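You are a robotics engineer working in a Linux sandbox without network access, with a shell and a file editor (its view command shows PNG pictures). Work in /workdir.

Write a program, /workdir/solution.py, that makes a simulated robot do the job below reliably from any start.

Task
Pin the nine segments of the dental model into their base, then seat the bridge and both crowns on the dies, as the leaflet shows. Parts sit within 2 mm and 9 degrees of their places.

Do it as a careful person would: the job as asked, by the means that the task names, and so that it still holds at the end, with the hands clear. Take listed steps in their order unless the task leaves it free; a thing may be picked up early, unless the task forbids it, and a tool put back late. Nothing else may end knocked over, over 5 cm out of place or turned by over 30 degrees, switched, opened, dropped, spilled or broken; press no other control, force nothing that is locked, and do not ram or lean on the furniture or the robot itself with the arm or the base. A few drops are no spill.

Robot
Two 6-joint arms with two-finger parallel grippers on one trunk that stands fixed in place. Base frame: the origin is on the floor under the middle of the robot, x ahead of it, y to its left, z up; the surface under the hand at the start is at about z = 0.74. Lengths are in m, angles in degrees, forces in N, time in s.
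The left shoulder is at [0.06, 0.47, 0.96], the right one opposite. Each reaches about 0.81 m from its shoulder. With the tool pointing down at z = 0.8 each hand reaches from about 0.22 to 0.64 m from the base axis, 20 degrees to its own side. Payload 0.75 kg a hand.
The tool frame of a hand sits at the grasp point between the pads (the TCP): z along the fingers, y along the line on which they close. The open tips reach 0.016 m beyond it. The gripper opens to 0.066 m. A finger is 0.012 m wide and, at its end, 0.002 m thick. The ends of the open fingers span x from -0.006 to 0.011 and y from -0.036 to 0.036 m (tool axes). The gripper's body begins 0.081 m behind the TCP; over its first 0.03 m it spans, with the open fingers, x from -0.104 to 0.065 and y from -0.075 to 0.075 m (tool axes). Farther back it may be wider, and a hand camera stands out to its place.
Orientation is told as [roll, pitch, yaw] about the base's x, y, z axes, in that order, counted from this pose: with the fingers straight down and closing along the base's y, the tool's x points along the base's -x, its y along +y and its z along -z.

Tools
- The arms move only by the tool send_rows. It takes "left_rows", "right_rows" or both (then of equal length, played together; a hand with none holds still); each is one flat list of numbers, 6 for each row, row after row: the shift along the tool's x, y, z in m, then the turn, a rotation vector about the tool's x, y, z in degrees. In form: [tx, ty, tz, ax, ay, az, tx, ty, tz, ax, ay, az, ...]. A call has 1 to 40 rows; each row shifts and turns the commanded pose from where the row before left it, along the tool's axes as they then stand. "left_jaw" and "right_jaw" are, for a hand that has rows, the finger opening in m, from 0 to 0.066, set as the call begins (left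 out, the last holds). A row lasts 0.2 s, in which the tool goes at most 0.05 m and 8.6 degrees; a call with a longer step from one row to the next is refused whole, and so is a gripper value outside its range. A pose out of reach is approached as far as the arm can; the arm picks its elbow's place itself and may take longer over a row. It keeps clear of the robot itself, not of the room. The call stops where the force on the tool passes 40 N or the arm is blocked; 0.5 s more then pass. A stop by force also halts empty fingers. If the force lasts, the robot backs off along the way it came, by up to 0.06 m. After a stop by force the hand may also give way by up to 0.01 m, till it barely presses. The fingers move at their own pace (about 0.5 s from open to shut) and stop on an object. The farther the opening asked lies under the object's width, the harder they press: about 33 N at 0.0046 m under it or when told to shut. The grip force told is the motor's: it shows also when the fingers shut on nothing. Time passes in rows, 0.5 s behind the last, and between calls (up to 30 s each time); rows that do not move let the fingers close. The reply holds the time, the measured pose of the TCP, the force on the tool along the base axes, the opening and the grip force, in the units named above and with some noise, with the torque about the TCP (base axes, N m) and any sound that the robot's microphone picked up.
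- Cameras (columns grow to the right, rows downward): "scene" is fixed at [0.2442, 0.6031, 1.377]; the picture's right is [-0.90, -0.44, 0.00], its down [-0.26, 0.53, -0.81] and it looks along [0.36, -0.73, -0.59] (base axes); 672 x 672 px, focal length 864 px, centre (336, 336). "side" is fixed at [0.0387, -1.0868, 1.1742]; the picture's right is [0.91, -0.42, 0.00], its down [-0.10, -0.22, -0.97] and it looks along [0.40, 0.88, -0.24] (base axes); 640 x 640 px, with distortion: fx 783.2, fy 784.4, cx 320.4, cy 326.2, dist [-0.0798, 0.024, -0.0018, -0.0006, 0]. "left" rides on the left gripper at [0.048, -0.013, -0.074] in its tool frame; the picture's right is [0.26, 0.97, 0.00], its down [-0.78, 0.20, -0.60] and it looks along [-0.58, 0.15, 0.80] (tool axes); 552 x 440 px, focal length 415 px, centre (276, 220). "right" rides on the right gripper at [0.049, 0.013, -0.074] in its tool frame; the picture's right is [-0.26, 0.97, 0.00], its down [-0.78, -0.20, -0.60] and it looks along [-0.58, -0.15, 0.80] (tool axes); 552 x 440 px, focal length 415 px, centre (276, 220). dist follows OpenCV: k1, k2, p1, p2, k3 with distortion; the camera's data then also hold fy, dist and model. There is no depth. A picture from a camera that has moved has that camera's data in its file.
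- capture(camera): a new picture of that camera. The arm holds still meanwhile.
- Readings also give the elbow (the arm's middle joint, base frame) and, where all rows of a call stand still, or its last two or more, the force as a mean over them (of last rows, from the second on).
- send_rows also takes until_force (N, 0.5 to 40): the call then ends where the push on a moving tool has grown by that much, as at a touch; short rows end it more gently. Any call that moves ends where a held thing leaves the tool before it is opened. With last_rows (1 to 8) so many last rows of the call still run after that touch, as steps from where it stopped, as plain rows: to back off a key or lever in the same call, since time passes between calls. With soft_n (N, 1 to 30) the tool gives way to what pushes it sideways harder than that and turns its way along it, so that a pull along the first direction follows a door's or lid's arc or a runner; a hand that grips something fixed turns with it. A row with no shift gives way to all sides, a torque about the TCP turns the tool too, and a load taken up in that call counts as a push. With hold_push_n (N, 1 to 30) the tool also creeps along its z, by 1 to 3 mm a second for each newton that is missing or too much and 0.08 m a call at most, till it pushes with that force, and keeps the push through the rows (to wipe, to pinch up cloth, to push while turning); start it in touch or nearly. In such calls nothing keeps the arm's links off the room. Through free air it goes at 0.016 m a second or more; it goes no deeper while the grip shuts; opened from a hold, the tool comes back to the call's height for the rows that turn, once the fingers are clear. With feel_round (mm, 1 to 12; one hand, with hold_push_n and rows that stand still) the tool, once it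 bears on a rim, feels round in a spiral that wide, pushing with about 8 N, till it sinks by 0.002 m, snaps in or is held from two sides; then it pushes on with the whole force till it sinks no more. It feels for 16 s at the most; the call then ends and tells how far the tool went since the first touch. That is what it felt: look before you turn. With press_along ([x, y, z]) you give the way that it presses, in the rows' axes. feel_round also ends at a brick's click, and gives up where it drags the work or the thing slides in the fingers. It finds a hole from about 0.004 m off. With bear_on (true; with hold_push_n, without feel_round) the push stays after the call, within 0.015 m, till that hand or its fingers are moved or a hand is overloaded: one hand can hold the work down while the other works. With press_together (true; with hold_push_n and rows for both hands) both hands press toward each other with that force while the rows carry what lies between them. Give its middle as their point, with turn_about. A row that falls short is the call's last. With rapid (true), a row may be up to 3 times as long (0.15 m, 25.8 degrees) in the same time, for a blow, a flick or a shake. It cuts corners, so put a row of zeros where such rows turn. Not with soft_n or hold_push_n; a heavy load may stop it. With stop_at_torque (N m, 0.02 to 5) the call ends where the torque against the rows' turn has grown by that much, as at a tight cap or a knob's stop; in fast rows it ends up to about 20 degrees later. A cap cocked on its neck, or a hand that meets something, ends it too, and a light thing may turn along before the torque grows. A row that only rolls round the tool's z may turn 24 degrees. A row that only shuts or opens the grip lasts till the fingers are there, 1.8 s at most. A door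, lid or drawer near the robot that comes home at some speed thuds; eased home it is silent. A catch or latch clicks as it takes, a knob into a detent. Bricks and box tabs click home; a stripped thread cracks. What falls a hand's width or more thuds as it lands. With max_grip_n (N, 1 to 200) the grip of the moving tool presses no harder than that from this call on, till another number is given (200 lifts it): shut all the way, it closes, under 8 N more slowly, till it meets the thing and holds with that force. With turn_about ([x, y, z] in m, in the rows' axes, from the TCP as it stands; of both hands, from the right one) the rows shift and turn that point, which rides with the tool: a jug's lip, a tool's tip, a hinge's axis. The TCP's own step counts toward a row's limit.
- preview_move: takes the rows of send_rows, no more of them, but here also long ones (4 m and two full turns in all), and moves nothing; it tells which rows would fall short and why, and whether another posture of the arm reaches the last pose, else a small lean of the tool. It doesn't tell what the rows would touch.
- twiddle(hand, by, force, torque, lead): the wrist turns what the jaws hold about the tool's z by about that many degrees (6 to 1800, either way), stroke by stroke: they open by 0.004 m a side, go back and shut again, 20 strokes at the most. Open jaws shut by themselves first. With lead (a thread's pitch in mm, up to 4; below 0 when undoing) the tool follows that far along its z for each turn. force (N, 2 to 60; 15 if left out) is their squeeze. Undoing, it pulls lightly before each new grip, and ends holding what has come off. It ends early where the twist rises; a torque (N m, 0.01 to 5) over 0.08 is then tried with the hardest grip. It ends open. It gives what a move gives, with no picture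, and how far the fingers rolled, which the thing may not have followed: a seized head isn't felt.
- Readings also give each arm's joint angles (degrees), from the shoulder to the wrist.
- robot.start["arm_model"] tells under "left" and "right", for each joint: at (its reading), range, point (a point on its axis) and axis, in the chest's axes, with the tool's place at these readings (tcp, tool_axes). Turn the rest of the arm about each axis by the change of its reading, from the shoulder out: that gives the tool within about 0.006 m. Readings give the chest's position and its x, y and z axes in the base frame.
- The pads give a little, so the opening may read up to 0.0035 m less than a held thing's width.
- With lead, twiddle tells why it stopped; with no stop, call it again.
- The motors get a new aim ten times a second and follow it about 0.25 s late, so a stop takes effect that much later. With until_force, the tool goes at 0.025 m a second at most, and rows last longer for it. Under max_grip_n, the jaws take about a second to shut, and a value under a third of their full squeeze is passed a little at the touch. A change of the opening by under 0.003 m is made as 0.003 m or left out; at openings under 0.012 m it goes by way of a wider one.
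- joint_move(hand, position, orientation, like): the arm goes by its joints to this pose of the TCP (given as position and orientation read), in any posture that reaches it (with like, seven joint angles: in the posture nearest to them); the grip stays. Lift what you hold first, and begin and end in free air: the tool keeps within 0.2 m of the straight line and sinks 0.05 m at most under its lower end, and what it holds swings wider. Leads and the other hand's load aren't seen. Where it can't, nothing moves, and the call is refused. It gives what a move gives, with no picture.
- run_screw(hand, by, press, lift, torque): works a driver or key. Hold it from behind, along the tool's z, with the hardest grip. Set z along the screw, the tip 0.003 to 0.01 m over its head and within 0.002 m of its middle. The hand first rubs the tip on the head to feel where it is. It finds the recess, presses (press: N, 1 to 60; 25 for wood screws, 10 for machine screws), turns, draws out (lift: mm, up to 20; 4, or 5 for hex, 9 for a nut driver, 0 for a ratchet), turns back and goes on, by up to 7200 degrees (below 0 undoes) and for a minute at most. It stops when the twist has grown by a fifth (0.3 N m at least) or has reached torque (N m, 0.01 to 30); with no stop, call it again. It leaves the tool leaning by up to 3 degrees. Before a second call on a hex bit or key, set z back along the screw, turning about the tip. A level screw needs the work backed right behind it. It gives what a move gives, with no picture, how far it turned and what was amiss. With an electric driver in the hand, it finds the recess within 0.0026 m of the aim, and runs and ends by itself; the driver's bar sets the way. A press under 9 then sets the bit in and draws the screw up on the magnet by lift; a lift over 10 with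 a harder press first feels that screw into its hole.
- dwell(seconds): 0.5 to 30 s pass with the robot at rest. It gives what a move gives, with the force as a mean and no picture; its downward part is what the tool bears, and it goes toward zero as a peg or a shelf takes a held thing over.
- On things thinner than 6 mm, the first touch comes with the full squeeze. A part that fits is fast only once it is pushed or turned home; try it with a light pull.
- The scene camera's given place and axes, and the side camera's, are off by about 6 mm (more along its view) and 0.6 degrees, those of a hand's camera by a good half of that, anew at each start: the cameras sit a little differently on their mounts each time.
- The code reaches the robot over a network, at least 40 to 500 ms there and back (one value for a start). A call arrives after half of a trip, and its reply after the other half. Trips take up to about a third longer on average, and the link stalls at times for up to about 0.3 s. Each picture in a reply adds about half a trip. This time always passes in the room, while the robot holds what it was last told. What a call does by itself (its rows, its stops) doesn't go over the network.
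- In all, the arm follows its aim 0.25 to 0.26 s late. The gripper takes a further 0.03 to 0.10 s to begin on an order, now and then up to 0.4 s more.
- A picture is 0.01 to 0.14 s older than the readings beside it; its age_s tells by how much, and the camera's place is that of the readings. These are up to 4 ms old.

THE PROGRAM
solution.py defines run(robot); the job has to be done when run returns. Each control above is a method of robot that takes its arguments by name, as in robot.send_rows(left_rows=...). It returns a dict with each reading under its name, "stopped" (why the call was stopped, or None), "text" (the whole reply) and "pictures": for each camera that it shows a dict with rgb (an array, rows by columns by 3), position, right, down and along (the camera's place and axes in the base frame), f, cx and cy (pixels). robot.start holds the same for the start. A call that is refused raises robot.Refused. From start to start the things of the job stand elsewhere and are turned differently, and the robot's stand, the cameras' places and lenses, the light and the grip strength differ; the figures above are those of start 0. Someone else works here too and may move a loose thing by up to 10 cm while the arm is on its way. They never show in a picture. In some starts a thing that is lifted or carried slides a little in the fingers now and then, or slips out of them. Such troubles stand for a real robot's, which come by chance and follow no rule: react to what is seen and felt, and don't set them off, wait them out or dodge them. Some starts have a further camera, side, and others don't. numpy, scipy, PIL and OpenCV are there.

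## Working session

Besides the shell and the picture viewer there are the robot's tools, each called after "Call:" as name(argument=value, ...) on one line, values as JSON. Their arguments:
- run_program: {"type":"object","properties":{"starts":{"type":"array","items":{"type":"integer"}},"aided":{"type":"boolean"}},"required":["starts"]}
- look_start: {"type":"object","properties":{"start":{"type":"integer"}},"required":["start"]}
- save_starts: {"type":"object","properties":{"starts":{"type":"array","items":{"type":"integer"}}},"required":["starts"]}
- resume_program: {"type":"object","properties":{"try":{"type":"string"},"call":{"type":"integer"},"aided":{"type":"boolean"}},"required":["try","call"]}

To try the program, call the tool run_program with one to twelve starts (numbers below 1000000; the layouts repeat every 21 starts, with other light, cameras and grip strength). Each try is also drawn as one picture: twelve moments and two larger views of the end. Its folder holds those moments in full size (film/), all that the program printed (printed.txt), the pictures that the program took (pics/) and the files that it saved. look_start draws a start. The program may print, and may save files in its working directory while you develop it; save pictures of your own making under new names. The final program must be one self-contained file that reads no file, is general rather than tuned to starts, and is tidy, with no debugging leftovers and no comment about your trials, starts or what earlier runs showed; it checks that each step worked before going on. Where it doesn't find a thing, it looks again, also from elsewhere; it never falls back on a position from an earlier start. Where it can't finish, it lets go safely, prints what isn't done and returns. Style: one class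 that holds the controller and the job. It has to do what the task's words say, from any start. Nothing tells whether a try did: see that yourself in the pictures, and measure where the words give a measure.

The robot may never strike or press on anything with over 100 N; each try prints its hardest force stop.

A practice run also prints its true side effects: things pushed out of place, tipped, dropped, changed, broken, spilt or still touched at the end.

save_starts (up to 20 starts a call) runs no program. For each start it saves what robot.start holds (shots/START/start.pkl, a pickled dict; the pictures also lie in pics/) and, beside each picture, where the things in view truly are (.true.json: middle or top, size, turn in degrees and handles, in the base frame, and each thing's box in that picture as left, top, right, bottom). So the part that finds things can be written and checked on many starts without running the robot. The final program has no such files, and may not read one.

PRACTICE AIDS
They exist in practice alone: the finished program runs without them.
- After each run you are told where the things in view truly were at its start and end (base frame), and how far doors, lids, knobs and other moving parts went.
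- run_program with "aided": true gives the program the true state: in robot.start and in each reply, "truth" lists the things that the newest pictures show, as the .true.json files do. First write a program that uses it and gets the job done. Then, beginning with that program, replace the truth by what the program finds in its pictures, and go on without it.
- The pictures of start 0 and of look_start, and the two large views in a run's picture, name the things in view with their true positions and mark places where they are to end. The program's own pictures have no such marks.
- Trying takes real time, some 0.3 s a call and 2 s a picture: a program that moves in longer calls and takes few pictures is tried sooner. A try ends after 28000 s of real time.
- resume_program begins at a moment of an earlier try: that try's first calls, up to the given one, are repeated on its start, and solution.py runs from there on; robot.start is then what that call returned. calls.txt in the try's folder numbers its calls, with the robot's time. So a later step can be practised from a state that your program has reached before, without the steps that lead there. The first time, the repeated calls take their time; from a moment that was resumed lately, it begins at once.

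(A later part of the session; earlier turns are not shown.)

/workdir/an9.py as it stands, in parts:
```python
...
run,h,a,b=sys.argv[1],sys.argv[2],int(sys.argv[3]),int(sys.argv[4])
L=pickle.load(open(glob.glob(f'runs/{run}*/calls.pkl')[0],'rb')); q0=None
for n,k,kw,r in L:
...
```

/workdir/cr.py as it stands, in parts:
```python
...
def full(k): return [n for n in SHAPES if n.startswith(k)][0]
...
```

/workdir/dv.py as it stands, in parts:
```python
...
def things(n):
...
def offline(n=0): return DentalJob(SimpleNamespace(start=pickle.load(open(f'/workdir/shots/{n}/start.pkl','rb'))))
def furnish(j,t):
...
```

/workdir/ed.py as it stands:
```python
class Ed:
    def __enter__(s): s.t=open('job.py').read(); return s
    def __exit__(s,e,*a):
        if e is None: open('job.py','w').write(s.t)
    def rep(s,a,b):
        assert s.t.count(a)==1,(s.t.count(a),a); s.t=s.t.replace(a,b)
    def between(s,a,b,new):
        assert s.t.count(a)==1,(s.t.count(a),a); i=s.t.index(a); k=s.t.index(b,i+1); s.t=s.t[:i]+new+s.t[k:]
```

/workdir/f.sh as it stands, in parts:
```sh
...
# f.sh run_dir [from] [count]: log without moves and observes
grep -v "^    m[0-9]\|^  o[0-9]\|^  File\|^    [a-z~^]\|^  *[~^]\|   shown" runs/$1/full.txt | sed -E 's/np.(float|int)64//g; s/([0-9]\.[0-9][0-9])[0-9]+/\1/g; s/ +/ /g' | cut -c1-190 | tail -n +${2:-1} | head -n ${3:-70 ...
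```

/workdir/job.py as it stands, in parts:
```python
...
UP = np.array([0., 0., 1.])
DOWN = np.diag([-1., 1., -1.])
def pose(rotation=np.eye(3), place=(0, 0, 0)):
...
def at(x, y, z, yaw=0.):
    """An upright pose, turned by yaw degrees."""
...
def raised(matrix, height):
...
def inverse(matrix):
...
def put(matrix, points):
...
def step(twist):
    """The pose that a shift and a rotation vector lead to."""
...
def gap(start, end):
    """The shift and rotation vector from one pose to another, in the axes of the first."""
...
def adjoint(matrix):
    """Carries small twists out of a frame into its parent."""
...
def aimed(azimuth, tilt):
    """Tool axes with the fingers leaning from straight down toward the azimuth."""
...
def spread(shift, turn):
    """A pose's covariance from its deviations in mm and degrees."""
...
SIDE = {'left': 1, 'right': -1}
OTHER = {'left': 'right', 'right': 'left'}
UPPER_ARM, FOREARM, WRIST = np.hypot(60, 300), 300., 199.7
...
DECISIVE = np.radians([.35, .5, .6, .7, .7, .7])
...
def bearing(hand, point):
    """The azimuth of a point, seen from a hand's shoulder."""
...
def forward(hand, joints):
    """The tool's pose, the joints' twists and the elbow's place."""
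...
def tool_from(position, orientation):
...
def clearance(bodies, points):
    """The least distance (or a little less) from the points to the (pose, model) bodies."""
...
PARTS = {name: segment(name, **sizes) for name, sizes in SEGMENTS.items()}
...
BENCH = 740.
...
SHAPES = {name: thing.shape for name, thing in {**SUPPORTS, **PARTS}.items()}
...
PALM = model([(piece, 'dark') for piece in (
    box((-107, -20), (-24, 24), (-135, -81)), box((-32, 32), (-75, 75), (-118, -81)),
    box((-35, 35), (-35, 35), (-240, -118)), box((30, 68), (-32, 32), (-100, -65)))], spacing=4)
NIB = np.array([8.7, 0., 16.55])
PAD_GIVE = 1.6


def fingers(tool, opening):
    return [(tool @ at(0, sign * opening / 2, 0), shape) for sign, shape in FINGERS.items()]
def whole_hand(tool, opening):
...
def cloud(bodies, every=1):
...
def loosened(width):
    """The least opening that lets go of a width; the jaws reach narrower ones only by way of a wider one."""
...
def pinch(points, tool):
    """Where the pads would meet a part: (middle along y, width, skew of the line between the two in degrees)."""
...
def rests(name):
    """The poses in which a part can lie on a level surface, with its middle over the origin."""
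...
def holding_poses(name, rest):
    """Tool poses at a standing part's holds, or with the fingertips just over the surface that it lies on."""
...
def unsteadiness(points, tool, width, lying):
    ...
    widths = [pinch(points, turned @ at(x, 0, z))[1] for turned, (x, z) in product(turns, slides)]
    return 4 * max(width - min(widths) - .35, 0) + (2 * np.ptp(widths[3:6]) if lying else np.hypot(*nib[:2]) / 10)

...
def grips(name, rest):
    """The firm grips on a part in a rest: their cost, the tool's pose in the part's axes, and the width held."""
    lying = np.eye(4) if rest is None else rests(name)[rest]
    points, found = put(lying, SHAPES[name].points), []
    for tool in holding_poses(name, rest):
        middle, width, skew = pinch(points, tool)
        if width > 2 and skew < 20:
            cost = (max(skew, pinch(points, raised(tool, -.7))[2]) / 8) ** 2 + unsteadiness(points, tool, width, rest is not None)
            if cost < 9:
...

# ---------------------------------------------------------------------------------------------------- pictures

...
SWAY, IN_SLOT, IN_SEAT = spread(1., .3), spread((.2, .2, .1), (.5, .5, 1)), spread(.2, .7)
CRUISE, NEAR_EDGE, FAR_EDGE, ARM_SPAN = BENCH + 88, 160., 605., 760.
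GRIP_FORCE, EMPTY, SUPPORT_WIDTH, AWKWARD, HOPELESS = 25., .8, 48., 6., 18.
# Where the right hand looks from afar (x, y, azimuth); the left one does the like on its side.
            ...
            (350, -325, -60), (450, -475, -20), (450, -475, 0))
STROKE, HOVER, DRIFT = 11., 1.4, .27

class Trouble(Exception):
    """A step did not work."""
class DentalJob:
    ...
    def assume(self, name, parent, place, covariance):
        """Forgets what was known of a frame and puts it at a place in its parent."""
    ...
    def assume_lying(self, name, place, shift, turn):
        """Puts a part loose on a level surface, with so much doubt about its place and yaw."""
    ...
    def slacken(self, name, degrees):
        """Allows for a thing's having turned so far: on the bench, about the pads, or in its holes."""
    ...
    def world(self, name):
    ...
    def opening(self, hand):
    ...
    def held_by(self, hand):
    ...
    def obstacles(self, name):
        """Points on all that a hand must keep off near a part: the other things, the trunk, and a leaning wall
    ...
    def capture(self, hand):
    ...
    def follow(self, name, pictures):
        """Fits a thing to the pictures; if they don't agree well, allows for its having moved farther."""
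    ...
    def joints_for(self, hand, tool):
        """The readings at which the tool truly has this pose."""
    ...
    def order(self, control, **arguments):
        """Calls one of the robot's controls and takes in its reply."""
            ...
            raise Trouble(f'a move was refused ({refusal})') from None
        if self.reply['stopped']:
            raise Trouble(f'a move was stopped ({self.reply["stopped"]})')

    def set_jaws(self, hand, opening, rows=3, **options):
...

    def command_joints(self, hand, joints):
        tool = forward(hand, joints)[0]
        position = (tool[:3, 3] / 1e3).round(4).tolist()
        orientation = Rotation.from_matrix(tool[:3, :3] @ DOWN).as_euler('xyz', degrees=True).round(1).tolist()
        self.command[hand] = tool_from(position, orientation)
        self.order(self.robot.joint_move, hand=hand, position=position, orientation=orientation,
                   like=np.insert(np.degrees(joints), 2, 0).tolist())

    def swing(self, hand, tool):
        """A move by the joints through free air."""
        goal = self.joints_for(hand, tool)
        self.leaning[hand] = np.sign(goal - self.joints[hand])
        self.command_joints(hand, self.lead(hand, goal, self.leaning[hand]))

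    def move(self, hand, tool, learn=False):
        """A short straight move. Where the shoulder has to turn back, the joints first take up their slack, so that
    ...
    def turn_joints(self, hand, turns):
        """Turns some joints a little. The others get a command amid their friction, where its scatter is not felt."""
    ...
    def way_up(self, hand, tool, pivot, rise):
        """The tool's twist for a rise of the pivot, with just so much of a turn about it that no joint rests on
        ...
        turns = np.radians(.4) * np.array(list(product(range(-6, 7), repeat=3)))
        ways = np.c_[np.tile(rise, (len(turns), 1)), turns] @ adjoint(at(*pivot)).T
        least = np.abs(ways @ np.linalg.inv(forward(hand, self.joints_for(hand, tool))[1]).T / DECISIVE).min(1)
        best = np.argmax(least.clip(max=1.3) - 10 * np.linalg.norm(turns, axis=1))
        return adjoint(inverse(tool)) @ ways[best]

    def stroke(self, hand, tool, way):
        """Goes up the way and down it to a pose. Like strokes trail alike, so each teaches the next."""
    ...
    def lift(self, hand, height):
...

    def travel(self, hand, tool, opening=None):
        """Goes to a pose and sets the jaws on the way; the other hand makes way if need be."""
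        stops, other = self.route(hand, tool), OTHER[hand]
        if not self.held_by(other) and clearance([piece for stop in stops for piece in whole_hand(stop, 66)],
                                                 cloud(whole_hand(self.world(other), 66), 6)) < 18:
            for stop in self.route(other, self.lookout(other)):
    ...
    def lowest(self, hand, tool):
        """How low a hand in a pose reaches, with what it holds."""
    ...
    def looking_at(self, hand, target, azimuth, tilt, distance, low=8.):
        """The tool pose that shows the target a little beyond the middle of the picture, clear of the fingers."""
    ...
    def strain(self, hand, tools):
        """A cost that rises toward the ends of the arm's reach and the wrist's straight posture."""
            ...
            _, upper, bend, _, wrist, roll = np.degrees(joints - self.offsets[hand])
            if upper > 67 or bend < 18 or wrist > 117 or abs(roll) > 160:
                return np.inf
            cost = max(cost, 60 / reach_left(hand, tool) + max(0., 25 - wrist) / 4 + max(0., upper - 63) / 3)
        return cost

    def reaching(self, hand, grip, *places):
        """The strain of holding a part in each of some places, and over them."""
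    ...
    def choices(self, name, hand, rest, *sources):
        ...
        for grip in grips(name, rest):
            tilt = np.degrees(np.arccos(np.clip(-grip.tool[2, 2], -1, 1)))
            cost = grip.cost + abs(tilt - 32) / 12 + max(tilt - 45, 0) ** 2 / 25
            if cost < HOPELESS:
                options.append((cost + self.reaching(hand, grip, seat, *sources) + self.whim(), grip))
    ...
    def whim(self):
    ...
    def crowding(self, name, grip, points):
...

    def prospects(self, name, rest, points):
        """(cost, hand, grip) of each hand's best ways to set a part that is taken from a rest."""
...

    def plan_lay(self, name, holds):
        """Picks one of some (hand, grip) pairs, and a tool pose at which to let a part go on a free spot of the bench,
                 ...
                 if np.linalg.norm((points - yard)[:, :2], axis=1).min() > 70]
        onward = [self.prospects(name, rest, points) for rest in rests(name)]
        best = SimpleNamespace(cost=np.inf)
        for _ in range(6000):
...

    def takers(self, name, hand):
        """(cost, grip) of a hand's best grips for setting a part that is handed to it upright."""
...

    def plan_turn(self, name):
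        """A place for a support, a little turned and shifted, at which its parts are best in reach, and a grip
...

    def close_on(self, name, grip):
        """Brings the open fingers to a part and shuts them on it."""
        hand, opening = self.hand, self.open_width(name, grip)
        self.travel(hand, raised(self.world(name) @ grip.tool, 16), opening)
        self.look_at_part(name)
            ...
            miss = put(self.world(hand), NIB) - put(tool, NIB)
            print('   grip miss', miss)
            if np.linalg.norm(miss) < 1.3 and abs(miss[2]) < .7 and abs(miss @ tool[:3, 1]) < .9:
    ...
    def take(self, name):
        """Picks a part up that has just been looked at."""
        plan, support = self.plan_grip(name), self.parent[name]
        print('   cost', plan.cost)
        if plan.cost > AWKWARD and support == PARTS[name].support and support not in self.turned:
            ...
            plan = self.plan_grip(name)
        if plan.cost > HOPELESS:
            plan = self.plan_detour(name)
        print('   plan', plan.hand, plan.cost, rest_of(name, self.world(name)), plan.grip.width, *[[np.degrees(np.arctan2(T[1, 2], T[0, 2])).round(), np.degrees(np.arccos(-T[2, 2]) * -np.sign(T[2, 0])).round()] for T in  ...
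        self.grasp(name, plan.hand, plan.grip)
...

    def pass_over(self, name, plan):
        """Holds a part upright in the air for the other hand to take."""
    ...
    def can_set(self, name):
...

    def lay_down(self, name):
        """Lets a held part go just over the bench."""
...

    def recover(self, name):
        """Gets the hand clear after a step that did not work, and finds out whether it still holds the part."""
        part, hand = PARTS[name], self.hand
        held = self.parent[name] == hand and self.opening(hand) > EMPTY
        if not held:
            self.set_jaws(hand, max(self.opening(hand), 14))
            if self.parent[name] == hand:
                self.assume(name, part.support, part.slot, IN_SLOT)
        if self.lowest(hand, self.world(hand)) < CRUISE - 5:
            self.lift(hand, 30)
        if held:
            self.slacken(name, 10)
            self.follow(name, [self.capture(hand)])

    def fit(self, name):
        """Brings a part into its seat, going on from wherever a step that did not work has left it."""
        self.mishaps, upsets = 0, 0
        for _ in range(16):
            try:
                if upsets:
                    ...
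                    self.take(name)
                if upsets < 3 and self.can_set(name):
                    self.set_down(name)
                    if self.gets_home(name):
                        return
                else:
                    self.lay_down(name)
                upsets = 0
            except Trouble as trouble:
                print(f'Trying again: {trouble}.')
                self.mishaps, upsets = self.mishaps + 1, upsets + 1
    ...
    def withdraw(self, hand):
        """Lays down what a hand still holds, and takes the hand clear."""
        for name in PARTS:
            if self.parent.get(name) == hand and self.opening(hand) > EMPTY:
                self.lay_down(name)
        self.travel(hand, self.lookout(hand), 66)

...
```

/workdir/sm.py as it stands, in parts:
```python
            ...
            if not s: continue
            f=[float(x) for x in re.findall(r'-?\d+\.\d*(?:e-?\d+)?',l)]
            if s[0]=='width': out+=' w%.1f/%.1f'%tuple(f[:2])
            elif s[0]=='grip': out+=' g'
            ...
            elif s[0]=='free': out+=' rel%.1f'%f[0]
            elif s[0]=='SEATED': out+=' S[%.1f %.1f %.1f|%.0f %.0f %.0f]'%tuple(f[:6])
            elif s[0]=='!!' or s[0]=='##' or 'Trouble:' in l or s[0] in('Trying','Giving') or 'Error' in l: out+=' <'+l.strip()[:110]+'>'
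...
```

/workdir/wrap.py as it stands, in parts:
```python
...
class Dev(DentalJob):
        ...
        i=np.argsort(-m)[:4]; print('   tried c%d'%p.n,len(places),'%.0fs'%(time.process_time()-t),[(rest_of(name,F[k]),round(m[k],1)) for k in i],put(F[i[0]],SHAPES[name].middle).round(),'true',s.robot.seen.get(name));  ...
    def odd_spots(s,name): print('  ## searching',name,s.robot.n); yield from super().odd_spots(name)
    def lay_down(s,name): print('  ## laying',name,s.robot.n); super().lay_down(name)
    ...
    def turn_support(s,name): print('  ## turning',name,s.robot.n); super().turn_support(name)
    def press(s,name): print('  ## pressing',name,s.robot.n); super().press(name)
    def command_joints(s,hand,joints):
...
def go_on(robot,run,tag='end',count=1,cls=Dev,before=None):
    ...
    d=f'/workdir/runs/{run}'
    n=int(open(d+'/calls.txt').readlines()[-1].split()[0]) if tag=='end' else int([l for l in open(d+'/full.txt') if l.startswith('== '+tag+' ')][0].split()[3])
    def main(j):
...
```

```bash
cd /workdir; python - <<'E'
from ed import *
with Ed() as e:
    # grips
    e.rep('''    return 4 * max(width - min(widths) - .35, 0) + (2 * np.ptp(widths[3:6]) if lying else np.hypot(*nib[:2]) / 10)''',
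'''    narrowing = max(width - min(widths) - .35, 0)
    return 8 * narrowing + 3 * np.ptp(widths[3:6]) if lying else 4 * narrowing + np.hypot(*nib[:2]) / 10''')
    e.rep('''    points, found = put(lying, SHAPES[name].points), []
    for tool in holding_poses(name, rest):
        middle, width, skew = pinch(points, tool)
        if width > 2 and skew < 20:''','''    points, found = put(lying, SHAPES[name].points), []
    without_pins = points[SHAPES[name].points[:, 2] > -.1]
    for tool in holding_poses(name, rest):
        middle, width, skew = pinch(points, tool)
        if width > 2 and skew < 20 and pinch(without_pins, tool)[1] > width - .1:''')
    e.rep('''# ---------------------------------------------------------------------------------------------------- pictures''','''def steepness(grip):
    """A cost for how far the fingers lean from the handiest angle when the part is upright."""
    tilt = np.degrees(np.arccos(np.clip(-grip.tool[2, 2], -1, 1)))
    return abs(tilt - 32) / 12 + max(tilt - 45, 0) ** 2 / 25


def taker_for(grip, takers):
    """Of some (cost, grip) pairs, the best by which a second hand can take a part that is held in a grip."""
    giver, best = cloud(whole_hand(grip.tool, grip.width + 6), 4), (np.inf, None)
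    for cost, taker in takers:
        if cost + 1 < min(best[0], HOPELESS):
            rooms = [clearance(bodies, giver) for bodies in (fingers(taker.tool, taker.width + 8), [(taker.tool, PALM)])]
            cost += 14 / max(rooms[0] - 1, 1e-3) + 40 / max(rooms[1] - 8, 1e-3)
            best = min(best, (cost, taker), key=lambda option: option[0])
    return best


# ---------------------------------------------------------------------------------------------------- pictures''')
    e.rep('''            tilt = np.degrees(np.arccos(np.clip(-grip.tool[2, 2], -1, 1)))
            cost = grip.cost + abs(tilt - 32) / 12 + max(tilt - 45, 0) ** 2 / 25
''','''            cost = grip.cost + steepness(grip)
''')
    e.rep("if upper > 67 or bend < 18 or wrist > 117 or abs(roll) > 160:","if upper > 67 or not 18 < bend < 133 or wrist > 117 or abs(roll) > 160:")
    e.rep('''max(0., upper - 63) / 3)''','''max(0., upper - 63) / 3
                       + max(0., bend - 122) / 4)''')
    e.between('''    def prospects(self, name, rest, points):''','''    def plan_lay(''','''    def setters(self, name, hand, rest, points, count):
        """(cost, grip) of a hand's best grips for setting a part that it takes from a rest."""
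        options = []
        for cost, grip in self.choices(name, hand, rest):
            if cost > HOPELESS or sum(price < cost + 1 for price, _ in options) >= count:
                break
            options.append((cost + self.crowding(name, grip, points), grip))
        return sorted(options, key=lambda option: option[0])[:count]

    def takers(self, name, hand, points):
        """The ways in which a hand could take a part from the other and set it. Crowns are too small for that."""
        return [] if PARTS[name].dies else self.setters(name, hand, None, points, 80)[::4]

    def prospects(self, name, points):
        """For each rest of a part (cost, hand, grip) of the best ways to get it from there into its seat."""
        found = [[] for _ in rests(name)]
        for hand in SIDE:
            takers = self.takers(name, OTHER[hand], points)
            for options, rest in zip(found, (rest_of(name, place) for place in rests(name))):
                firmest = sorted(grips(name, rest), key=lambda grip: grip.cost)[:60:3]
                passes = [(grip.cost + taker_for(grip, takers)[0] + PASSING, grip) for grip in firmest]
                options += [(cost, hand, grip) for cost, grip in self.setters(name, hand, rest, points, 6) + passes
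                            if cost < HOPELESS]
        return found

''')
    e.rep("onward = [self.prospects(name, rest, points) for rest in rests(name)]\n        best = SimpleNamespace(cost=np.inf)","onward, best = self.prospects(name, points), SimpleNamespace(cost=np.inf)")
    e.between('''    def takers(self, name, hand):''','''    def plan_turn(''','''    def plan_pick(self, name):
        """The hand and grip with which to take a loose part: to set it, else to pass it to the other hand, else to
        lay it down in a better way."""
        source, points, best = self.world(name), self.obstacles(name), self.plan_grip(name)
        if best.cost < AWKWARD:
            return best
        holds = [(grip.cost + self.reaching(hand, grip, source) + self.whim(), hand, grip)
                 for hand, grip in product(SIDE, grips(name, rest_of(name, source)))]
        holds = [(cost, hand, grip) for cost, hand, grip in sorted(holds, key=lambda hold: hold[0])
                 if cost < HOPELESS and self.has_room(source @ grip.tool, self.open_width(name, grip), points)][:100]
        takers = {hand: self.takers(name, OTHER[hand], points) for hand in SIDE}
        for cost, hand, grip in holds:
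            cost += taker_for(grip, takers[hand])[0] + PASSING
            if cost < best.cost:
                best = SimpleNamespace(cost=cost, hand=hand, grip=grip)
        if best.cost < HOPELESS:
            return best
        if not holds:
            raise Trouble(f'there is no way to hold the {name}')
        return self.plan_lay(name, [(hand, grip) for cost, hand, grip in holds if cost < holds[0][0] + 4])

    def plan_meeting(self, name, tools):
        """A place in the air for an upright part at which each hand, from its own side, can have its pose on it."""
        points, options = self.obstacles(name), []
        for place in (at(*spot) for spot in product((340, 400, 460), (-90, 0, 90), (920, 980), range(0, 360, 15))):
            wrists = {hand: put(place @ tool, -WRIST * UP) for hand, tool in tools.items()}
            if wrists['left'][1] - wrists['right'][1] > 120:
                options.append((self.whim() / 3 + sum(self.strain(hand, [place @ tool, raised(place @ tool, 40)])
                                                      for hand, tool in tools.items()), place))
        for cost, place in sorted(options, key=lambda option: option[0]):
            if cost < np.inf and all(self.has_room(place @ tool @ at(0, 0, -40), 40, points) for tool in tools.values()):
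                return place
        raise Trouble(f'there is no place at which to pass the {name} over')

''')
    e.rep("GRIP_FORCE, EMPTY, SUPPORT_WIDTH, AWKWARD, HOPELESS = 25., .8, 48., 6., 18.","GRIP_FORCE, EMPTY, SUPPORT_WIDTH = 25., .8, 48.")
    e.rep("PAD_GIVE = 1.6\n","PAD_GIVE = 1.6\n# Plans are weighed by costs: one that is awkward, one that is hopeless, and that of passing a part from hand to hand.\nAWKWARD, HOPELESS, PASSING = 6., 18., 2.\n")
    e.rep('''        plan, support = self.plan_grip(name), self.parent[name]
''','''        support = self.parent[name]
        plan = self.plan_grip(name) if support == PARTS[name].support else self.plan_pick(name)
''')
    e.rep('''        if plan.cost > HOPELESS:
            plan = self.plan_detour(name)
''','''        if plan.grip is None:
            plan = self.plan_pick(name)
''')
    e.between('''    def pass_over(self, name, plan):''','''    def lay_down(''','''    def pass_over(self, name, taker):
        """Holds a part upright in the air for the other hand to take."""
        hand, other = self.hand, OTHER[self.hand]
        place = self.plan_meeting(name, {hand: inverse(self.local[name]), other: taker.tool})
        print('   meet', place[:3, 3], [np.degrees(self.joints_for(h, place @ T)).round() for h, T in ((hand, inverse(self.local[name])), (other, taker.tool))])
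        self.travel(other, raised(place @ taker.tool, 30) @ at(0, 0, -70), self.open_width(name, taker))
        self.travel(hand, place @ inverse(self.local[name]), past=False)
        if not self.follow(name, [self.capture(other), self.capture(hand)]):
            raise Trouble(f'the {name} is not in the hand')
        self.grasp(name, other, taker)

    def grip_on(self, name):
        """The grip in which a part is held."""
        return SimpleNamespace(cost=0., tool=inverse(self.local[name]), width=self.opening(self.hand) + PAD_GIVE)

    def carry_on(self, name, stuck):
        """Does the best next thing with a held part: sets it, passes it to the other hand, or lays it down."""
        grip, points = self.grip_on(name), self.obstacles(name)
        setting = steepness(grip) + self.reaching(self.hand, grip, self.seat_of(name)) + self.crowding(name, grip, points)
        passing, taker = taker_for(grip, self.takers(name, OTHER[self.hand], points) if setting > AWKWARD else [])
        print('   carry', setting, passing)
        if stuck or min(setting, passing) > 1.5 * HOPELESS:
            self.lay_down(name)
        elif passing + PASSING < setting:
            self.pass_over(name, taker)
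        else:
            self.set_down(name)

''')
    e.rep('''                if upsets < 3 and self.can_set(name):
                    self.set_down(name)
                    if self.gets_home(name):
                        return
                else:
                    self.lay_down(name)
''','''                self.carry_on(name, stuck=upsets > 2)
                if self.parent[name] == 'base' and self.gets_home(name):
                    return
''')
    e.rep('''    def travel(self, hand, tool, opening=None):
        """Goes to a pose and sets the jaws on the way; the other hand makes way if need be."""''','''    def travel(self, hand, tool, opening=None, meeting=False):
        """Goes to a pose and sets the jaws on the way; the other hand makes way unless the two are to meet."""''')
    e.rep('''        if not self.held_by(other) and clearance([piece for stop in stops for piece in whole_hand(stop, 66)],
                                                 cloud(whole_hand(self.world(other), 66), 6)) < 18:''','''        if not meeting and clearance([piece for stop in stops for piece in whole_hand(stop, 66)],
                                     cloud(whole_hand(self.world(other), 66), 6)) < 18:''')
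    e.rep("past=False","meeting=True")
    e.rep("self.travel(hand, raised(self.world(name) @ grip.tool, 16), opening)","self.travel(hand, raised(self.world(name) @ grip.tool, 16), opening, meeting=self.parent[name] in SIDE)")
    e.between('''    def command_joints(self, hand, joints):''','''    def swing(''','''    def command_joints(self, hand, joints):
        """Sets an arm's command. A move by the joints is the more exact, but it is refused where the readings put
        the fingers of the two hands close together; there a short step goes by a row."""
        tool = forward(hand, joints)[0]
        position = (tool[:3, 3] / 1e3).round(4).tolist()
        orientation = Rotation.from_matrix(tool[:3, :3] @ DOWN).as_euler('xyz', degrees=True).round(1).tolist()
        tool = tool_from(position, orientation)
        row = gap(self.command[hand], tool) * np.repeat([1e-3, np.degrees(1)], 3)
        if self.fingers_meet(hand, tool) and np.abs(row / np.repeat([.08, 14], 3)).max() < 1:
            self.command[hand] = tool
            self.order(self.robot.send_rows, **{hand + '_rows': np.tile(row / 3, 3).tolist()})
        else:
            ...

''') if 0 else None
E
grep -n "self.command\b\|self.command\[" job.py | cut -c1-140
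```

```text
605:        self.command, self.mount = {}, {}
981:        surprise = solve_arm(hand, self.command[hand]) - joints - rows @ self.trail[hand]
1006:        self.command[hand] = tool_from(position, orientation)
```

```bash
cd /workdir; python - <<'E'
from ed import *
with Ed() as e:
    e.between('''    def command_joints(self, hand, joints):''','''    def swing(''','''    def command_joints(self, hand, joints):
        """Sets an arm's command: by the joints, which is the more exact, or by rows where the hands are to meet."""
        tool, before = forward(hand, joints)[0], self.command[hand]
        position = (tool[:3, 3] / 1e3).round(4).tolist()
        orientation = Rotation.from_matrix(tool[:3, :3] @ DOWN).as_euler('xyz', degrees=True).round(1).tolist()
        tool = self.command[hand] = tool_from(position, orientation)
        if min(np.linalg.norm((each - self.command[OTHER[hand]])[:3, 3]) for each in (before, tool)) > MEETING:
            self.order(self.robot.joint_move, hand=hand, position=position, orientation=orientation,
                       like=np.insert(np.degrees(joints), 2, 0).tolist())
            return
        way, rows = gap(before, tool), []
        count = int(max(np.linalg.norm(way[:3]) / 12, np.degrees(np.linalg.norm(way[3:])) / 4)) + 2
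        for start, end in zip(range(count), range(1, count + 1)):
            rows += list(gap(step(way * start / count), step(way * end / count)) * np.repeat([1e-3, np.degrees(1)], 3))
        self.order(self.robot.send_rows, **{hand + '_rows': rows})

''')
    e.rep('''        self.command, self.mount = {}, {}
''','''        self.command, self.mount = {hand: forward(hand, self.joints[hand])[0] for hand in SIDE}, {}
''')
    e.rep("STROKE, HOVER, DRIFT = 11., 1.4, .27","STROKE, HOVER, DRIFT, MEETING = 11., 1.4, .27, 70.")
    e.rep('''        if self.reply['stopped']:
''','''        if self.reply['stopped']:
            self.command = {hand: forward(hand, self.joints[hand])[0] for hand in SIDE}
''')
    e.rep('''        ways = np.c_[np.tile(rise, (len(turns), 1)), turns] @ adjoint(at(*pivot)).T
        least = np.abs(ways @ np.linalg.inv(forward(hand, self.joints_for(hand, tool))[1]).T / DECISIVE).min(1)
        best = np.argmax(least.clip(max=1.3) - 10 * np.linalg.norm(turns, axis=1))
''','''        ways, joints = np.c_[np.tile(rise, (len(turns), 1)), turns] @ adjoint(at(*pivot)).T, self.joints_for(hand, tool)
        changes = ways @ np.linalg.inv(forward(hand, joints)[1]).T
        stretch = np.maximum(np.degrees(joints + changes)[:, 1] - 65, 0)
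        best = np.argmax(np.abs(changes / DECISIVE).min(1).clip(max=1.3) - 10 * np.linalg.norm(turns, axis=1) - stretch / 4)
''')
    e.between('''    def recover(self, name):''','''    def fit(''','''    def recover(self, name):
        """Gets the hands clear after a step that did not work, and finds out whether one still holds the part."""
        part, holder = PARTS[name], self.parent[name]
        if holder in SIDE and self.opening(holder) < EMPTY:
            self.assume(name, part.support, part.slot, IN_SLOT)
        meeting = np.linalg.norm((self.world('left') - self.world('right'))[:3, 3]) < MEETING
        for hand in sorted(SIDE, key=self.held_by) if meeting else [self.hand]:
            if not self.held_by(hand):
                self.set_jaws(hand, max(self.opening(hand) + 5, 14))
            if meeting:
                self.swing(hand, self.world(hand) @ at(0, 0, -45))
            elif self.lowest(hand, self.world(hand)) < CRUISE - 5:
                self.lift(hand, 30)
        if self.parent[name] in SIDE:
            self.hand = holder
            self.slacken(name, 10)
            self.follow(name, [self.capture(holder)])

''')
    e.rep("self.set_jaws(hand, max(self.opening(hand) + 5, 14))","self.set_jaws(hand, min(loosened(self.opening(hand) + PAD_GIVE), 66))")
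    e.rep('''        for name in PARTS:
            if self.parent.get(name) == hand and self.opening(hand) > EMPTY:
                self.lay_down(name)
''','''        self.hand = hand
        for name in self.held_by(hand):
            if self.opening(hand) > EMPTY:
                self.lay_down(name)
''')
E
cat t7.py
```

```text
from dv import *
j=offline(4); furnish(j,things(4)); rng=np.random.default_rng(1)
def ang(T): return int(np.degrees(np.arctan2(T[1,2],T[0,2]))),int(np.degrees(np.arccos(-T[2,2])*-np.sign(T[2,0])))
for name,p in PARTS.items():
    if name[:3] in sys.argv[1:]:
      R=rests(name); print(name)
      for i,r in enumerate(R[:6]):
        j.assume_lying(name,at(380,-330,BENCH,rng.uniform(0,360))@r,1,1); t=time.time(); s='  down %s'%(-r[2,:3]).round(1)
        pr=j.prospects(name,r,j.obstacles(name))
        for h in SIDE:
            q=[x for x in pr if x[1]==h]
            if q: s+=' %s %.1f%s'%(h[0],q[0][0],ang(p.seat@q[0][2].tool))
        for k in range(4):
            g=j.plan_grip(name)
            if g.cost<HOPELESS: s+=' | direct %s %.1f w%.1f %s->%s'%(g.hand[0],g.cost,g.grip.width,ang(j.world(name)@g.grip.tool),ang(p.seat@g.grip.tool)); break
            try: d=j.plan_detour(name)
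            except Trouble as e: s+=' '+str(e); break
            s+=' | lay %s %.1f %s->%s rest %s'%(d.hand[0],d.cost,ang(j.world(name)@d.grip.tool),ang(d.tool),rest_of(name,d.rest)); j.assume_lying(name,d.rest,1,1)
        print(s,'%.0fs'%(time.time()-t),flush=True)
    j.assume(name,'base',p.seat,spread(.1,.1))
```

```bash
cd /workdir; cat > t7.py <<'E'
from dv import *
j=offline(4); furnish(j,things(4)); rng=np.random.default_rng(1)
def ang(T): return '%d/%d'%(np.degrees(np.arctan2(T[1,2],T[0,2])),np.degrees(np.arccos(-T[2,2])*-np.sign(T[2,0])))
for name,p in PARTS.items():
    if name[:3] in sys.argv[1:]:
      R=rests(name)
      for i,r in enumerate(R[:3 if 'crown' in name else 8]):
        side=rng.choice([-1,1]) if not p.dies else -1
        j.assume_lying(name,at(rng.uniform(300,480),side*rng.uniform(330,400),BENCH,rng.uniform(0,360))@r,1,1); t=time.time(); s='%s %d %s'%(name[:6],i,'LR'[int(side<0)])
        try:
          for k in range(5):
            g=j.plan_pick(name); P=j.obstacles(name); s+=' | %s%.0f w%.0f %s'%(g.hand[0],g.cost,g.grip.width,ang(j.world(name)@g.grip.tool))
            setting=steepness(g.grip)+j.reaching(g.hand,g.grip,j.seat_of(name))+j.crowding(name,g.grip,P)
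            passing,tk=taker_for(g.grip,j.takers(name,OTHER[g.hand],P) if setting>AWKWARD else [])
            if min(setting,passing)>1.5*HOPELESS:
                d=j.plan_lay(name,[(g.hand,g.grip)]); s+=' lay%.0f %s r%s'%(d.cost,ang(d.tool),rest_of(name,d.rest)); j.assume_lying(name,d.rest,1,1)
            elif passing+PASSING<setting: j.plan_meeting(name,{g.hand:g.grip.tool,OTHER[g.hand]:tk.tool}); s+=' PASS%.0f %s'%(passing,ang(p.seat@tk.tool)); break
            else: s+=' SET%.0f %s'%(setting,ang(p.seat@g.grip.tool)); break
        except Trouble as e: s+=' '+str(e)
        print(s,'%.0fs'%(time.time()-t),flush=True)
    j.assume(name,'base',p.seat,spread(.1,.1))
E
(timeout 560 python t7.py gre pur bar can gol red > tmp/o1 2>&1 &); timeout 560 python t7.py bac pre fro sil whi > tmp/o2 2>&1; cat tmp/o1 tmp/o2
```

```text
canine 0 R | r11 w13 -18/20 PASS8 -62/35 11s
canine 1 L | l11 w14 117/19 PASS6 37/35 7s
canine 2 R | r15 w8 0/0 PASS10 -52/35 8s
canine 3 R | r13 w7 -76/48 there is no place at which to pass the canine segment over 8s
canine 4 R | r14 w12 -34/-35 there is no place at which to pass the canine segment over 15s
purple 0 R | r10 w13 -89/48 PASS6 -32/40 7s
purple 1 R | r18 w14 166/-39 SET13 -23/51 6s
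purple 2 R | r10 w7 99/47 there is no place at which to pass the purple die over 8s
purple 3 L | l10 w7 41/47 there is no place at which to pass the purple die over 10s
purple 4 R | r15 w7 130/-35 there is no place at which to pass the purple die over 7s
bare r 0 L | l10 w13 165/-39 lay11 -140/-33 r0 | l11 w13 -140/35 lay11 -91/47 r0 | r10 w14 88/47 SET8 -17/-42 62s
bare r 1 L | l17 w13 126/-38 lay17 -103/56 r0 | l11 w14 -98/47 SET10 -17/-42 27s
bare r 2 R | r11 w7 -176/-35 PASS7 -19/45 3s
bare r 3 L | l13 w6 53/-35 there is no place at which to pass the bare ridge segment over 5s
bare r 4 L | l16 w6 0/0 there is no place at which to pass the bare ridge segment over 4s
red di 0 L | l7 w13 29/35 PASS3 62/35 7s
red di 1 R | r10 w13 169/-35 PASS7 -67/45 7s
red di 2 L | l7 w11 -127/-39 PASS3 12/35 9s
red di 3 R | r9 w10 77/-19 PASS5 -42/45 9s
red di 4 L | l10 w13 166/-39 there is no place at which to pass the red die over 7s
green  0 L | l9 w13 152/-39 PASS5 59/40 9s
green  1 R | r10 w13 -117/35 PASS6 -50/35 9s
green  2 R | r8 w13 -122/-39 PASS4 -40/40 10s
green  3 L | l9 w12 76/48 there is no place at which to pass the green die over 10s
green  4 L | l12 w18 -120/35 PASS7 39/40 8s
green  5 L | l12 w13 68/48 PASS9 74/45 7s
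gold c 0 R | r8 w10 -107/35 SET8 81/35 4s
gold c 1 R | r32 w10 -96/-19 lay32 -90/50 r12 | r12 w11 134/-20 lay10 84/50 rNone | r2 w10 156/35 SET2 46/35 35s
gold c 2 R | r3 w10 81/-39 lay3 100/49 rNone | r2 w10 -66/35 SET2 46/35 16s
front  0 R | r13 w41 -10/0 PASS7 -45/35 18s
front  1 L | l9 w39 -92/35 there is no place at which to pass the front teeth segment over 15s
front  2 R | r12 w40 -88/35 PASS6 -50/40 15s
front  3 R | r10 w41 -76/48 there is no place at which to pass the front teeth segment over 20s
front  4 R | r6 w42 -34/42 SET2 13/-48 9s
front  5 R | r9 w42 -89/48 there is no place at which to pass the front teeth segment over 12s
front  6 R | r16 w41 151/20 lay16 100/-38 r4 | r2 w42 96/48 SET1 13/-42 24s
front  7 R | r16 w13 -125/-39 lay17 -56/15 r1 | l7 w39 -103/35 there is no place at which to pass the front teeth segment over 29s
premol 0 L | l14 w16 41/41 PASS8 23/29 13s
premol 1 R | r17 w15 -139/-38 there is no place at which to pass the premolar segment over 10s
premol 2 L | l17 w14 165/-38 PASS7 23/29 9s
premol 3 L | l13 w24 -158/-35 lay12 -106/50 r1 | l10 w15 163/19 PASS5 23/40 49s
premol 4 R | r16 w12 -176/-38 there is no place at which to pass the premolar segment over 6s
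back m 0 L | l11 w16 53/48 there is no place at which to pass the back molar segment over 9s
back m 1 L | l8 w16 68/48 there is no place at which to pass the back molar segment over 8s
back m 2 L | l11 w14 29/-39 PASS4 41/35 9s
back m 3 R | r14 w14 169/-39 PASS8 -53/45 6s
back m 4 L | l12 w14 -127/-39 there is no place at which to pass the back molar segment over 7s
back m 5 R | r8 w12 77/-35 there is no place at which to pass the back molar segment over 19s
silver 0 R | r17 w26 71/25 SET8 65/25 2s
silver 1 R | r9 w10 142/-35 lay9 -68/59 rNone | r2 w10 136/35 SET1 5/35 10s
silver 2 R | r9 w25 -171/-19 lay7 -48/50 rNone | r2 w10 71/35 SET1 5/35 8s
silver 3 R | r7 w25 117/19 lay7 -43/-39 rNone | r2 w10 -113/35 SET1 5/35 8s
silver 4 R | r5 w10 -91/-20 lay5 127/52 rNone | r2 w10 152/35 SET1 5/35 10s
white  0 R | r2 w10 154/35 SET2 39/35 1s
white  1 R | r32 w10 149/-19 lay32 82/50 r5 | l5 w10 -97/35 lay4 169/-39 rNone | r2 w10 114/35 SET2 39/35 40s
white  2 R | r8 w10 -128/0 lay7 103/52 rNone | r2 w10 -63/35 SET2 39/35 11s
```

```bash
cd /workdir; python - <<'E'
from ed import *
with Ed() as e:
    e.between('''    def plan_meeting(self, name, tools):''','''    def plan_turn(''','''    def plan_meeting(self, name, tools):
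        """A place in the air for a part at which each hand, from its own side, can have its pose on it."""
        points, options = self.obstacles(name), []
        for rotation in Rotation.random(6000, self.random).as_matrix():
            place = pose(rotation, self.random.uniform((340, -90, 900), (480, 90, 990)))
            wrists = {hand: put(place @ tool, -WRIST * UP) for hand, tool in tools.items()}
            if wrists['left'][1] - wrists['right'][1] > 170:
                options.append((sum(self.strain(hand, [place @ tool, place @ at(0, 0, 40) @ tool, place @ tool @ at(0, 0, -80)])
                                    for hand, tool in tools.items()) - rotation[2, 2], place))
        for cost, place in sorted(options, key=lambda option: option[0]):
            if cost < np.inf and all(self.has_room(place @ tool @ at(0, 0, -60), 40, points) for tool in tools.values()):
                return place
        raise Trouble(f'there is no place at which to pass the {name} over')

''')
    e.between('''    def close_on(self, name, grip):''','''                print('   width\'''','''    def close_on(self, name, grip):
        """Brings the open fingers to a part and shuts them on it."""
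        hand, opening, meeting = self.hand, self.open_width(name, grip), self.parent[name] in SIDE
        up = self.world(name)[:3, 2] if meeting else UP

        def over(height):
            return at(*height * up) @ self.world(name) @ grip.tool
        self.travel(hand, over(16), opening, meeting)
        self.look_at_part(name)
        way = self.way_up(hand, over(0), put(over(0), NIB), 7 * up)
        self.stroke(hand, over(4), way)
        self.look_at_part(name)
        extra, allowance = 0., np.zeros(3)
        for _ in range(7):
            for _ in range(5):
                if self.stroke(hand, at(*allowance) @ over(extra), way) < .75:
                    break
            self.turn_joints(hand, np.zeros(6))
            self.look_at_part(name)
            miss = put(self.world(hand), NIB) - put(over(extra), NIB)
            print('   grip miss', miss)
            if np.linalg.norm(miss) < 1.3 and abs(miss @ up) < .7 and abs(miss @ over(0)[:3, 1]) < .9:
                self.set_jaws(hand, 0, rows=6, max_grip_n=GRIP_FORCE)
''')
    e.rep('''        if carrier in SIDE:
            self.set_jaws(carrier, self.opening(carrier) + 12)
        self.lift(hand, 30)
        if carrier in SIDE:
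            self.swing(carrier, self.world(carrier) @ at(0, 0, -60))
''','''        if carrier in SIDE:
            self.set_jaws(carrier, self.opening(carrier) + 12)
            self.move(hand, self.world(name) @ at(0, 0, 25) @ inverse(self.local[name]))
            self.swing(carrier, self.world(carrier) @ at(0, 0, -80))
        else:
            self.lift(hand, 30)
''')
    e.rep('''        """Holds a part upright in the air for the other hand to take."""''','''        """Holds a part out for the other hand to take."""''')
    e.rep("raised(place @ taker.tool, 30) @ at(0, 0, -70)","place @ at(0, 0, 20) @ taker.tool @ at(0, 0, -80)")
    e.rep("place @ at(0, 0, 40) @ tool, place @ tool @ at(0, 0, -80)])","place @ at(0, 0, 30) @ tool @ at(0, 0, -80)])")
    e.rep("self.travel(hand, place @ inverse(self.local[name]), meeting=True)","self.travel(hand, place @ inverse(self.local[name]) @ at(0, 0, -60))\n        self.travel(hand, place @ inverse(self.local[name]), meeting=True)")
E
sed -i "s/j.plan_meeting(name,{g.hand:g.grip.tool,OTHER\[g.hand\]:tk.tool}); s+=' PASS%.0f %s'%(passing,ang(p.seat@tk.tool))/T={g.hand:g.grip.tool,OTHER[g.hand]:tk.tool}; M=j.plan_meeting(name,T); s+=' PASS%.0f %s up%.1f '%(passing,ang(p.seat@tk.tool),M[2,2])+' '.join(ang(M@T[h])+' s%.1f'%j.strain(h,[M@T[h]]) for h in SIDE)/" t7.py
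(timeout 560 python t7.py gre pur bar can > tmp/o1 2>&1 &); timeout 560 python t7.py bac pre fro > tmp/o2 2>&1; cat tmp/o1 tmp/o2
```

```text
canine 0 R | r11 w13 -18/20 PASS8 -62/35 up0.9 -16/53 s0.3 99/84 s0.4 11s
canine 1 L | l11 w14 117/19 PASS6 37/35 up1.0 -98/-66 s0.3 73/37 s0.5 9s
canine 2 R | r15 w8 0/0 PASS10 -52/35 up0.9 -82/58 s0.3 94/66 s0.4 12s
canine 3 R | r13 w7 -76/48 PASS8 -52/35 up0.8 -4/40 s0.4 76/114 s0.4 11s
canine 4 R | r14 w12 145/-39 PASS19 -52/45 up0.7 -109/39 s0.5 119/99 s0.5 15s
purple 0 R | r10 w13 -89/48 PASS6 -32/40 up0.9 -81/64 s0.3 99/113 s0.4 8s
purple 1 R | r18 w14 166/-39 SET13 -23/51 6s
purple 2 R | r10 w7 99/47 PASS5 -32/40 up0.4 -32/-29 s0.3 93/106 s0.4 10s
purple 3 L | l10 w7 41/47 PASS5 -2/29 up0.6 -87/85 s0.3 118/-39 s0.5 11s
purple 4 R | r15 w7 130/-35 PASS10 -32/40 up0.6 -77/53 s0.3 64/92 s0.3 8s
bare r 0 L | l11 w13 165/-34 lay11 -94/-37 r0 | r10 w14 85/48 SET8 -17/-42 28s
bare r 1 L | l17 w13 126/-38 lay17 -91/56 r0 | r10 w14 -86/48 SET8 -17/-42 22s
bare r 2 R | r11 w7 -176/-35 PASS7 -19/45 up0.7 -122/51 s0.6 110/-83 s0.4 4s
bare r 3 L | l13 w6 53/-35 PASS7 -19/40 up0.7 -111/-85 s0.4 113/45 s0.6 6s
bare r 4 L | l16 w6 0/0 PASS9 -19/40 up0.5 -70/122 s0.4 100/96 s0.3 4s
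green  0 L | l9 w13 29/48 PASS5 59/40 up0.7 -101/100 s0.3 110/88 s0.5 8s
green  1 R | r10 w13 169/-39 PASS6 -50/35 up0.9 -37/40 s0.3 48/-111 s0.4 7s
green  2 L | l8 w13 -127/48 PASS4 39/40 up0.4 -78/91 s0.4 56/-25 s0.3 8s
green  3 R | r9 w12 77/-19 PASS5 -10/45 up0.6 -104/46 s0.5 122/-58 s0.5 8s
green  4 L | l9 w17 77/0 PASS4 59/40 up0.9 -42/118 s0.3 74/64 s0.3 8s
green  5 L | l10 w13 -117/-35 PASS6 19/40 up0.6 -67/117 s0.3 42/-19 s0.7 6s
front  0 R | r13 w41 -10/0 PASS7 -45/35 up0.6 -52/-24 s0.3 80/103 s0.4 21s
front  1 L | l9 w39 -92/35 PASS4 54/35 up0.5 -76/-102 s0.3 95/-33 s0.3 15s
front  2 R | r12 w40 -88/35 PASS6 -50/40 up0.8 -109/50 s0.5 112/90 s0.4 11s
front  3 R | r10 w41 -76/48 PASS6 -50/40 up0.9 -110/55 s0.4 105/109 s0.4 17s
front  4 R | r6 w42 -34/42 SET2 13/-48 8s
front  5 R | r9 w42 -89/48 PASS6 -50/40 up0.7 -48/27 s0.4 71/114 s0.3 11s
front  6 R | r17 w41 151/20 lay16 129/-39 r4 | r2 w42 124/48 SET1 13/-42 17s
front  7 R | r16 w13 -125/-39 lay16 -49/15 r1 | l7 w39 -96/35 PASS4 54/35 up0.7 -111/100 s0.4 114/78 s0.5 26s
premol 0 L | l14 w16 41/41 PASS8 23/29 up0.4 -70/77 s0.3 100/-46 s0.3 13s
premol 1 R | r17 w15 -139/-38 PASS11 -66/40 up0.8 -1/40 s0.4 68/-104 s0.4 11s
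premol 2 L | l17 w14 165/-38 PASS7 23/29 up0.9 -90/-102 s0.4 87/54 s0.3 7s
premol 3 L | l12 w24 -158/-35 lay12 -115/47 r1 | l10 w15 155/19 PASS5 23/40 up0.9 -97/84 s0.4 13/60 s0.3 41s
premol 4 R | r16 w12 -176/-38 PASS11 -66/45 up0.8 -121/80 s0.8 116/110 s0.4 7s
back m 0 L | l11 w16 53/48 PASS4 16/40 up1.0 -85/120 s0.4 42/46 s0.5 9s
back m 1 L | l8 w16 68/48 PASS4 16/40 up0.3 -83/-119 s0.4 15/-50 s0.3 9s
back m 2 L | l11 w14 29/-39 PASS4 41/35 up0.9 -99/-107 s0.5 104/42 s0.4 8s
back m 3 R | r14 w14 169/-39 PASS8 -53/45 up0.9 -15/56 s0.4 63/-118 s0.4 6s
back m 4 L | l12 w14 -127/-39 PASS6 1/35 up0.4 -68/121 s0.3 83/92 s0.3 7s
back m 5 R | r9 w13 77/48 PASS18 -73/55 up0.9 -12/56 s0.3 81/-102 s0.4 14s
```

```bash
cd /workdir; cat >> wrap.py <<'E'
class Dropper(Dev):
    """drops each part once at a random spot"""
    chance,search=1.,.15
    def fit(s,name):
        s.rng=np.random.default_rng(int(s.reply['t']*10)); s.todrop=s.rng.random()<s.chance
        try: super().fit(name)
        except Trouble as t: print('## FAILED',t); raise
    def pass_over(s,name,tk): print('  ## passing',name,s.robot.n); super().pass_over(name,tk)
    def carry_on(s,name,stuck):
        if not s.todrop: return super().carry_on(name,stuck)
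        s.todrop=False; h=s.hand; P=s.obstacles(name)
        while 1:
            p=np.r_[s.rng.uniform(280,560),SIDE[h]*s.rng.uniform(-60,450),BENCH+s.rng.uniform(25,50)]
            T=pose(aimed(s.rng.uniform(0,360),s.rng.uniform(-15,70)),p)
            if np.linalg.norm((P-p)[:,:2],axis=1).min()>45 and s.strain(h,[T,raised(T,60)])<3 and s.has_room(T,40,P): break
        s.travel(h,T); s.set_jaws(h,s.opening(h)+20); s.lift(h,50); s.travel(h,s.looking_at(h,p*[1,1,0]+BENCH*UP,bearing(h,p),-5,330),66); s.capture(h)
        c=s.robot.seen[name][0]; print('  ## dropped',s.robot.n,p.round(),c)
        if s.rng.random()<s.search or c[2]>760: s.assume(name,PARTS[name].support,PARTS[name].slot,IN_SLOT)
        else: s.assume_lying(name,at(c[0]+s.rng.normal()*6,c[1]+s.rng.normal()*6,BENCH)@rests(name)[0],10,30)
        s.checkpoint('lost'+name.split()[0])
E
cat > solution.py <<'E'
import sys; sys.path.insert(0,'/workdir')
from wrap import *
def run(robot): go(robot,Dropper)
E
cat > sr.py <<'E'
"""sr.py runs: recovery summary, one line per part"""
import sys,glob,re
for run in sys.argv[1:]:
  for d in sorted(glob.glob(f'runs/{run}*')):
    print(d[5:]); out=''
    for l in open(d+'/full.txt'):
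        l=re.sub(r'np.(float|int)64','',l); s=l.split()
        if not s: continue
        f=[float(x) for x in re.findall(r'-?\d+\.\d*(?:e-?\d+)?',l)]
        if s[0]=='==':
            if s[1].startswith('lost'): out+=' @'+s[3]
            else: out+='\n '+s[1]+'@'+s[3]
        elif s[0]=='plan': out+=' |%s%.0f r%s t%.0f'%(s[1][0],float(s[2]),s[3][0:2].replace('No','-'),f[3])
        elif s[0]=='grip': out+=' g'
        elif s[0]=='width': out+=' w%.1f/%.1f'%tuple(f[:2])
        elif s[0]=='enter': out+=' e%.0f'%f[2]
        elif s[0]=='free': out+=' rel%.1f'%f[0]
        elif s[0]=='SEATED': out+=' S[%.1f %.1f %.1f|%.0f %.0f %.0f]'%tuple(f[:6])
        elif s[0]=='odd': out+=' odd%.2f'%f[-1]
        elif s[0]=='##' and s[1]=='dropped': out=out[:out.rindex('\n')+14].split('|')[0]+' DROP(%d,%d,%d)'%tuple(f[-3:])
        elif s[0]=='##' and s[1] in('laying','passing','searching','pressing','turning'): out+=' '+s[1][:4].upper()+'@'+s[-1]
        elif s[0]=='##' and s[1]=='moved' and 'stand' in l: pass
        elif s[0] in('!!',): out+=' <!!%s>'%s[1]
        elif s[0]=='##' or s[0] in('Trying','Giving') or 'Error' in l: out+=' <'+' '.join(s).replace('Trying again: ','')[:80]+'>'
    print(out.strip('\n'))
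E
```

```text
(no output)
```

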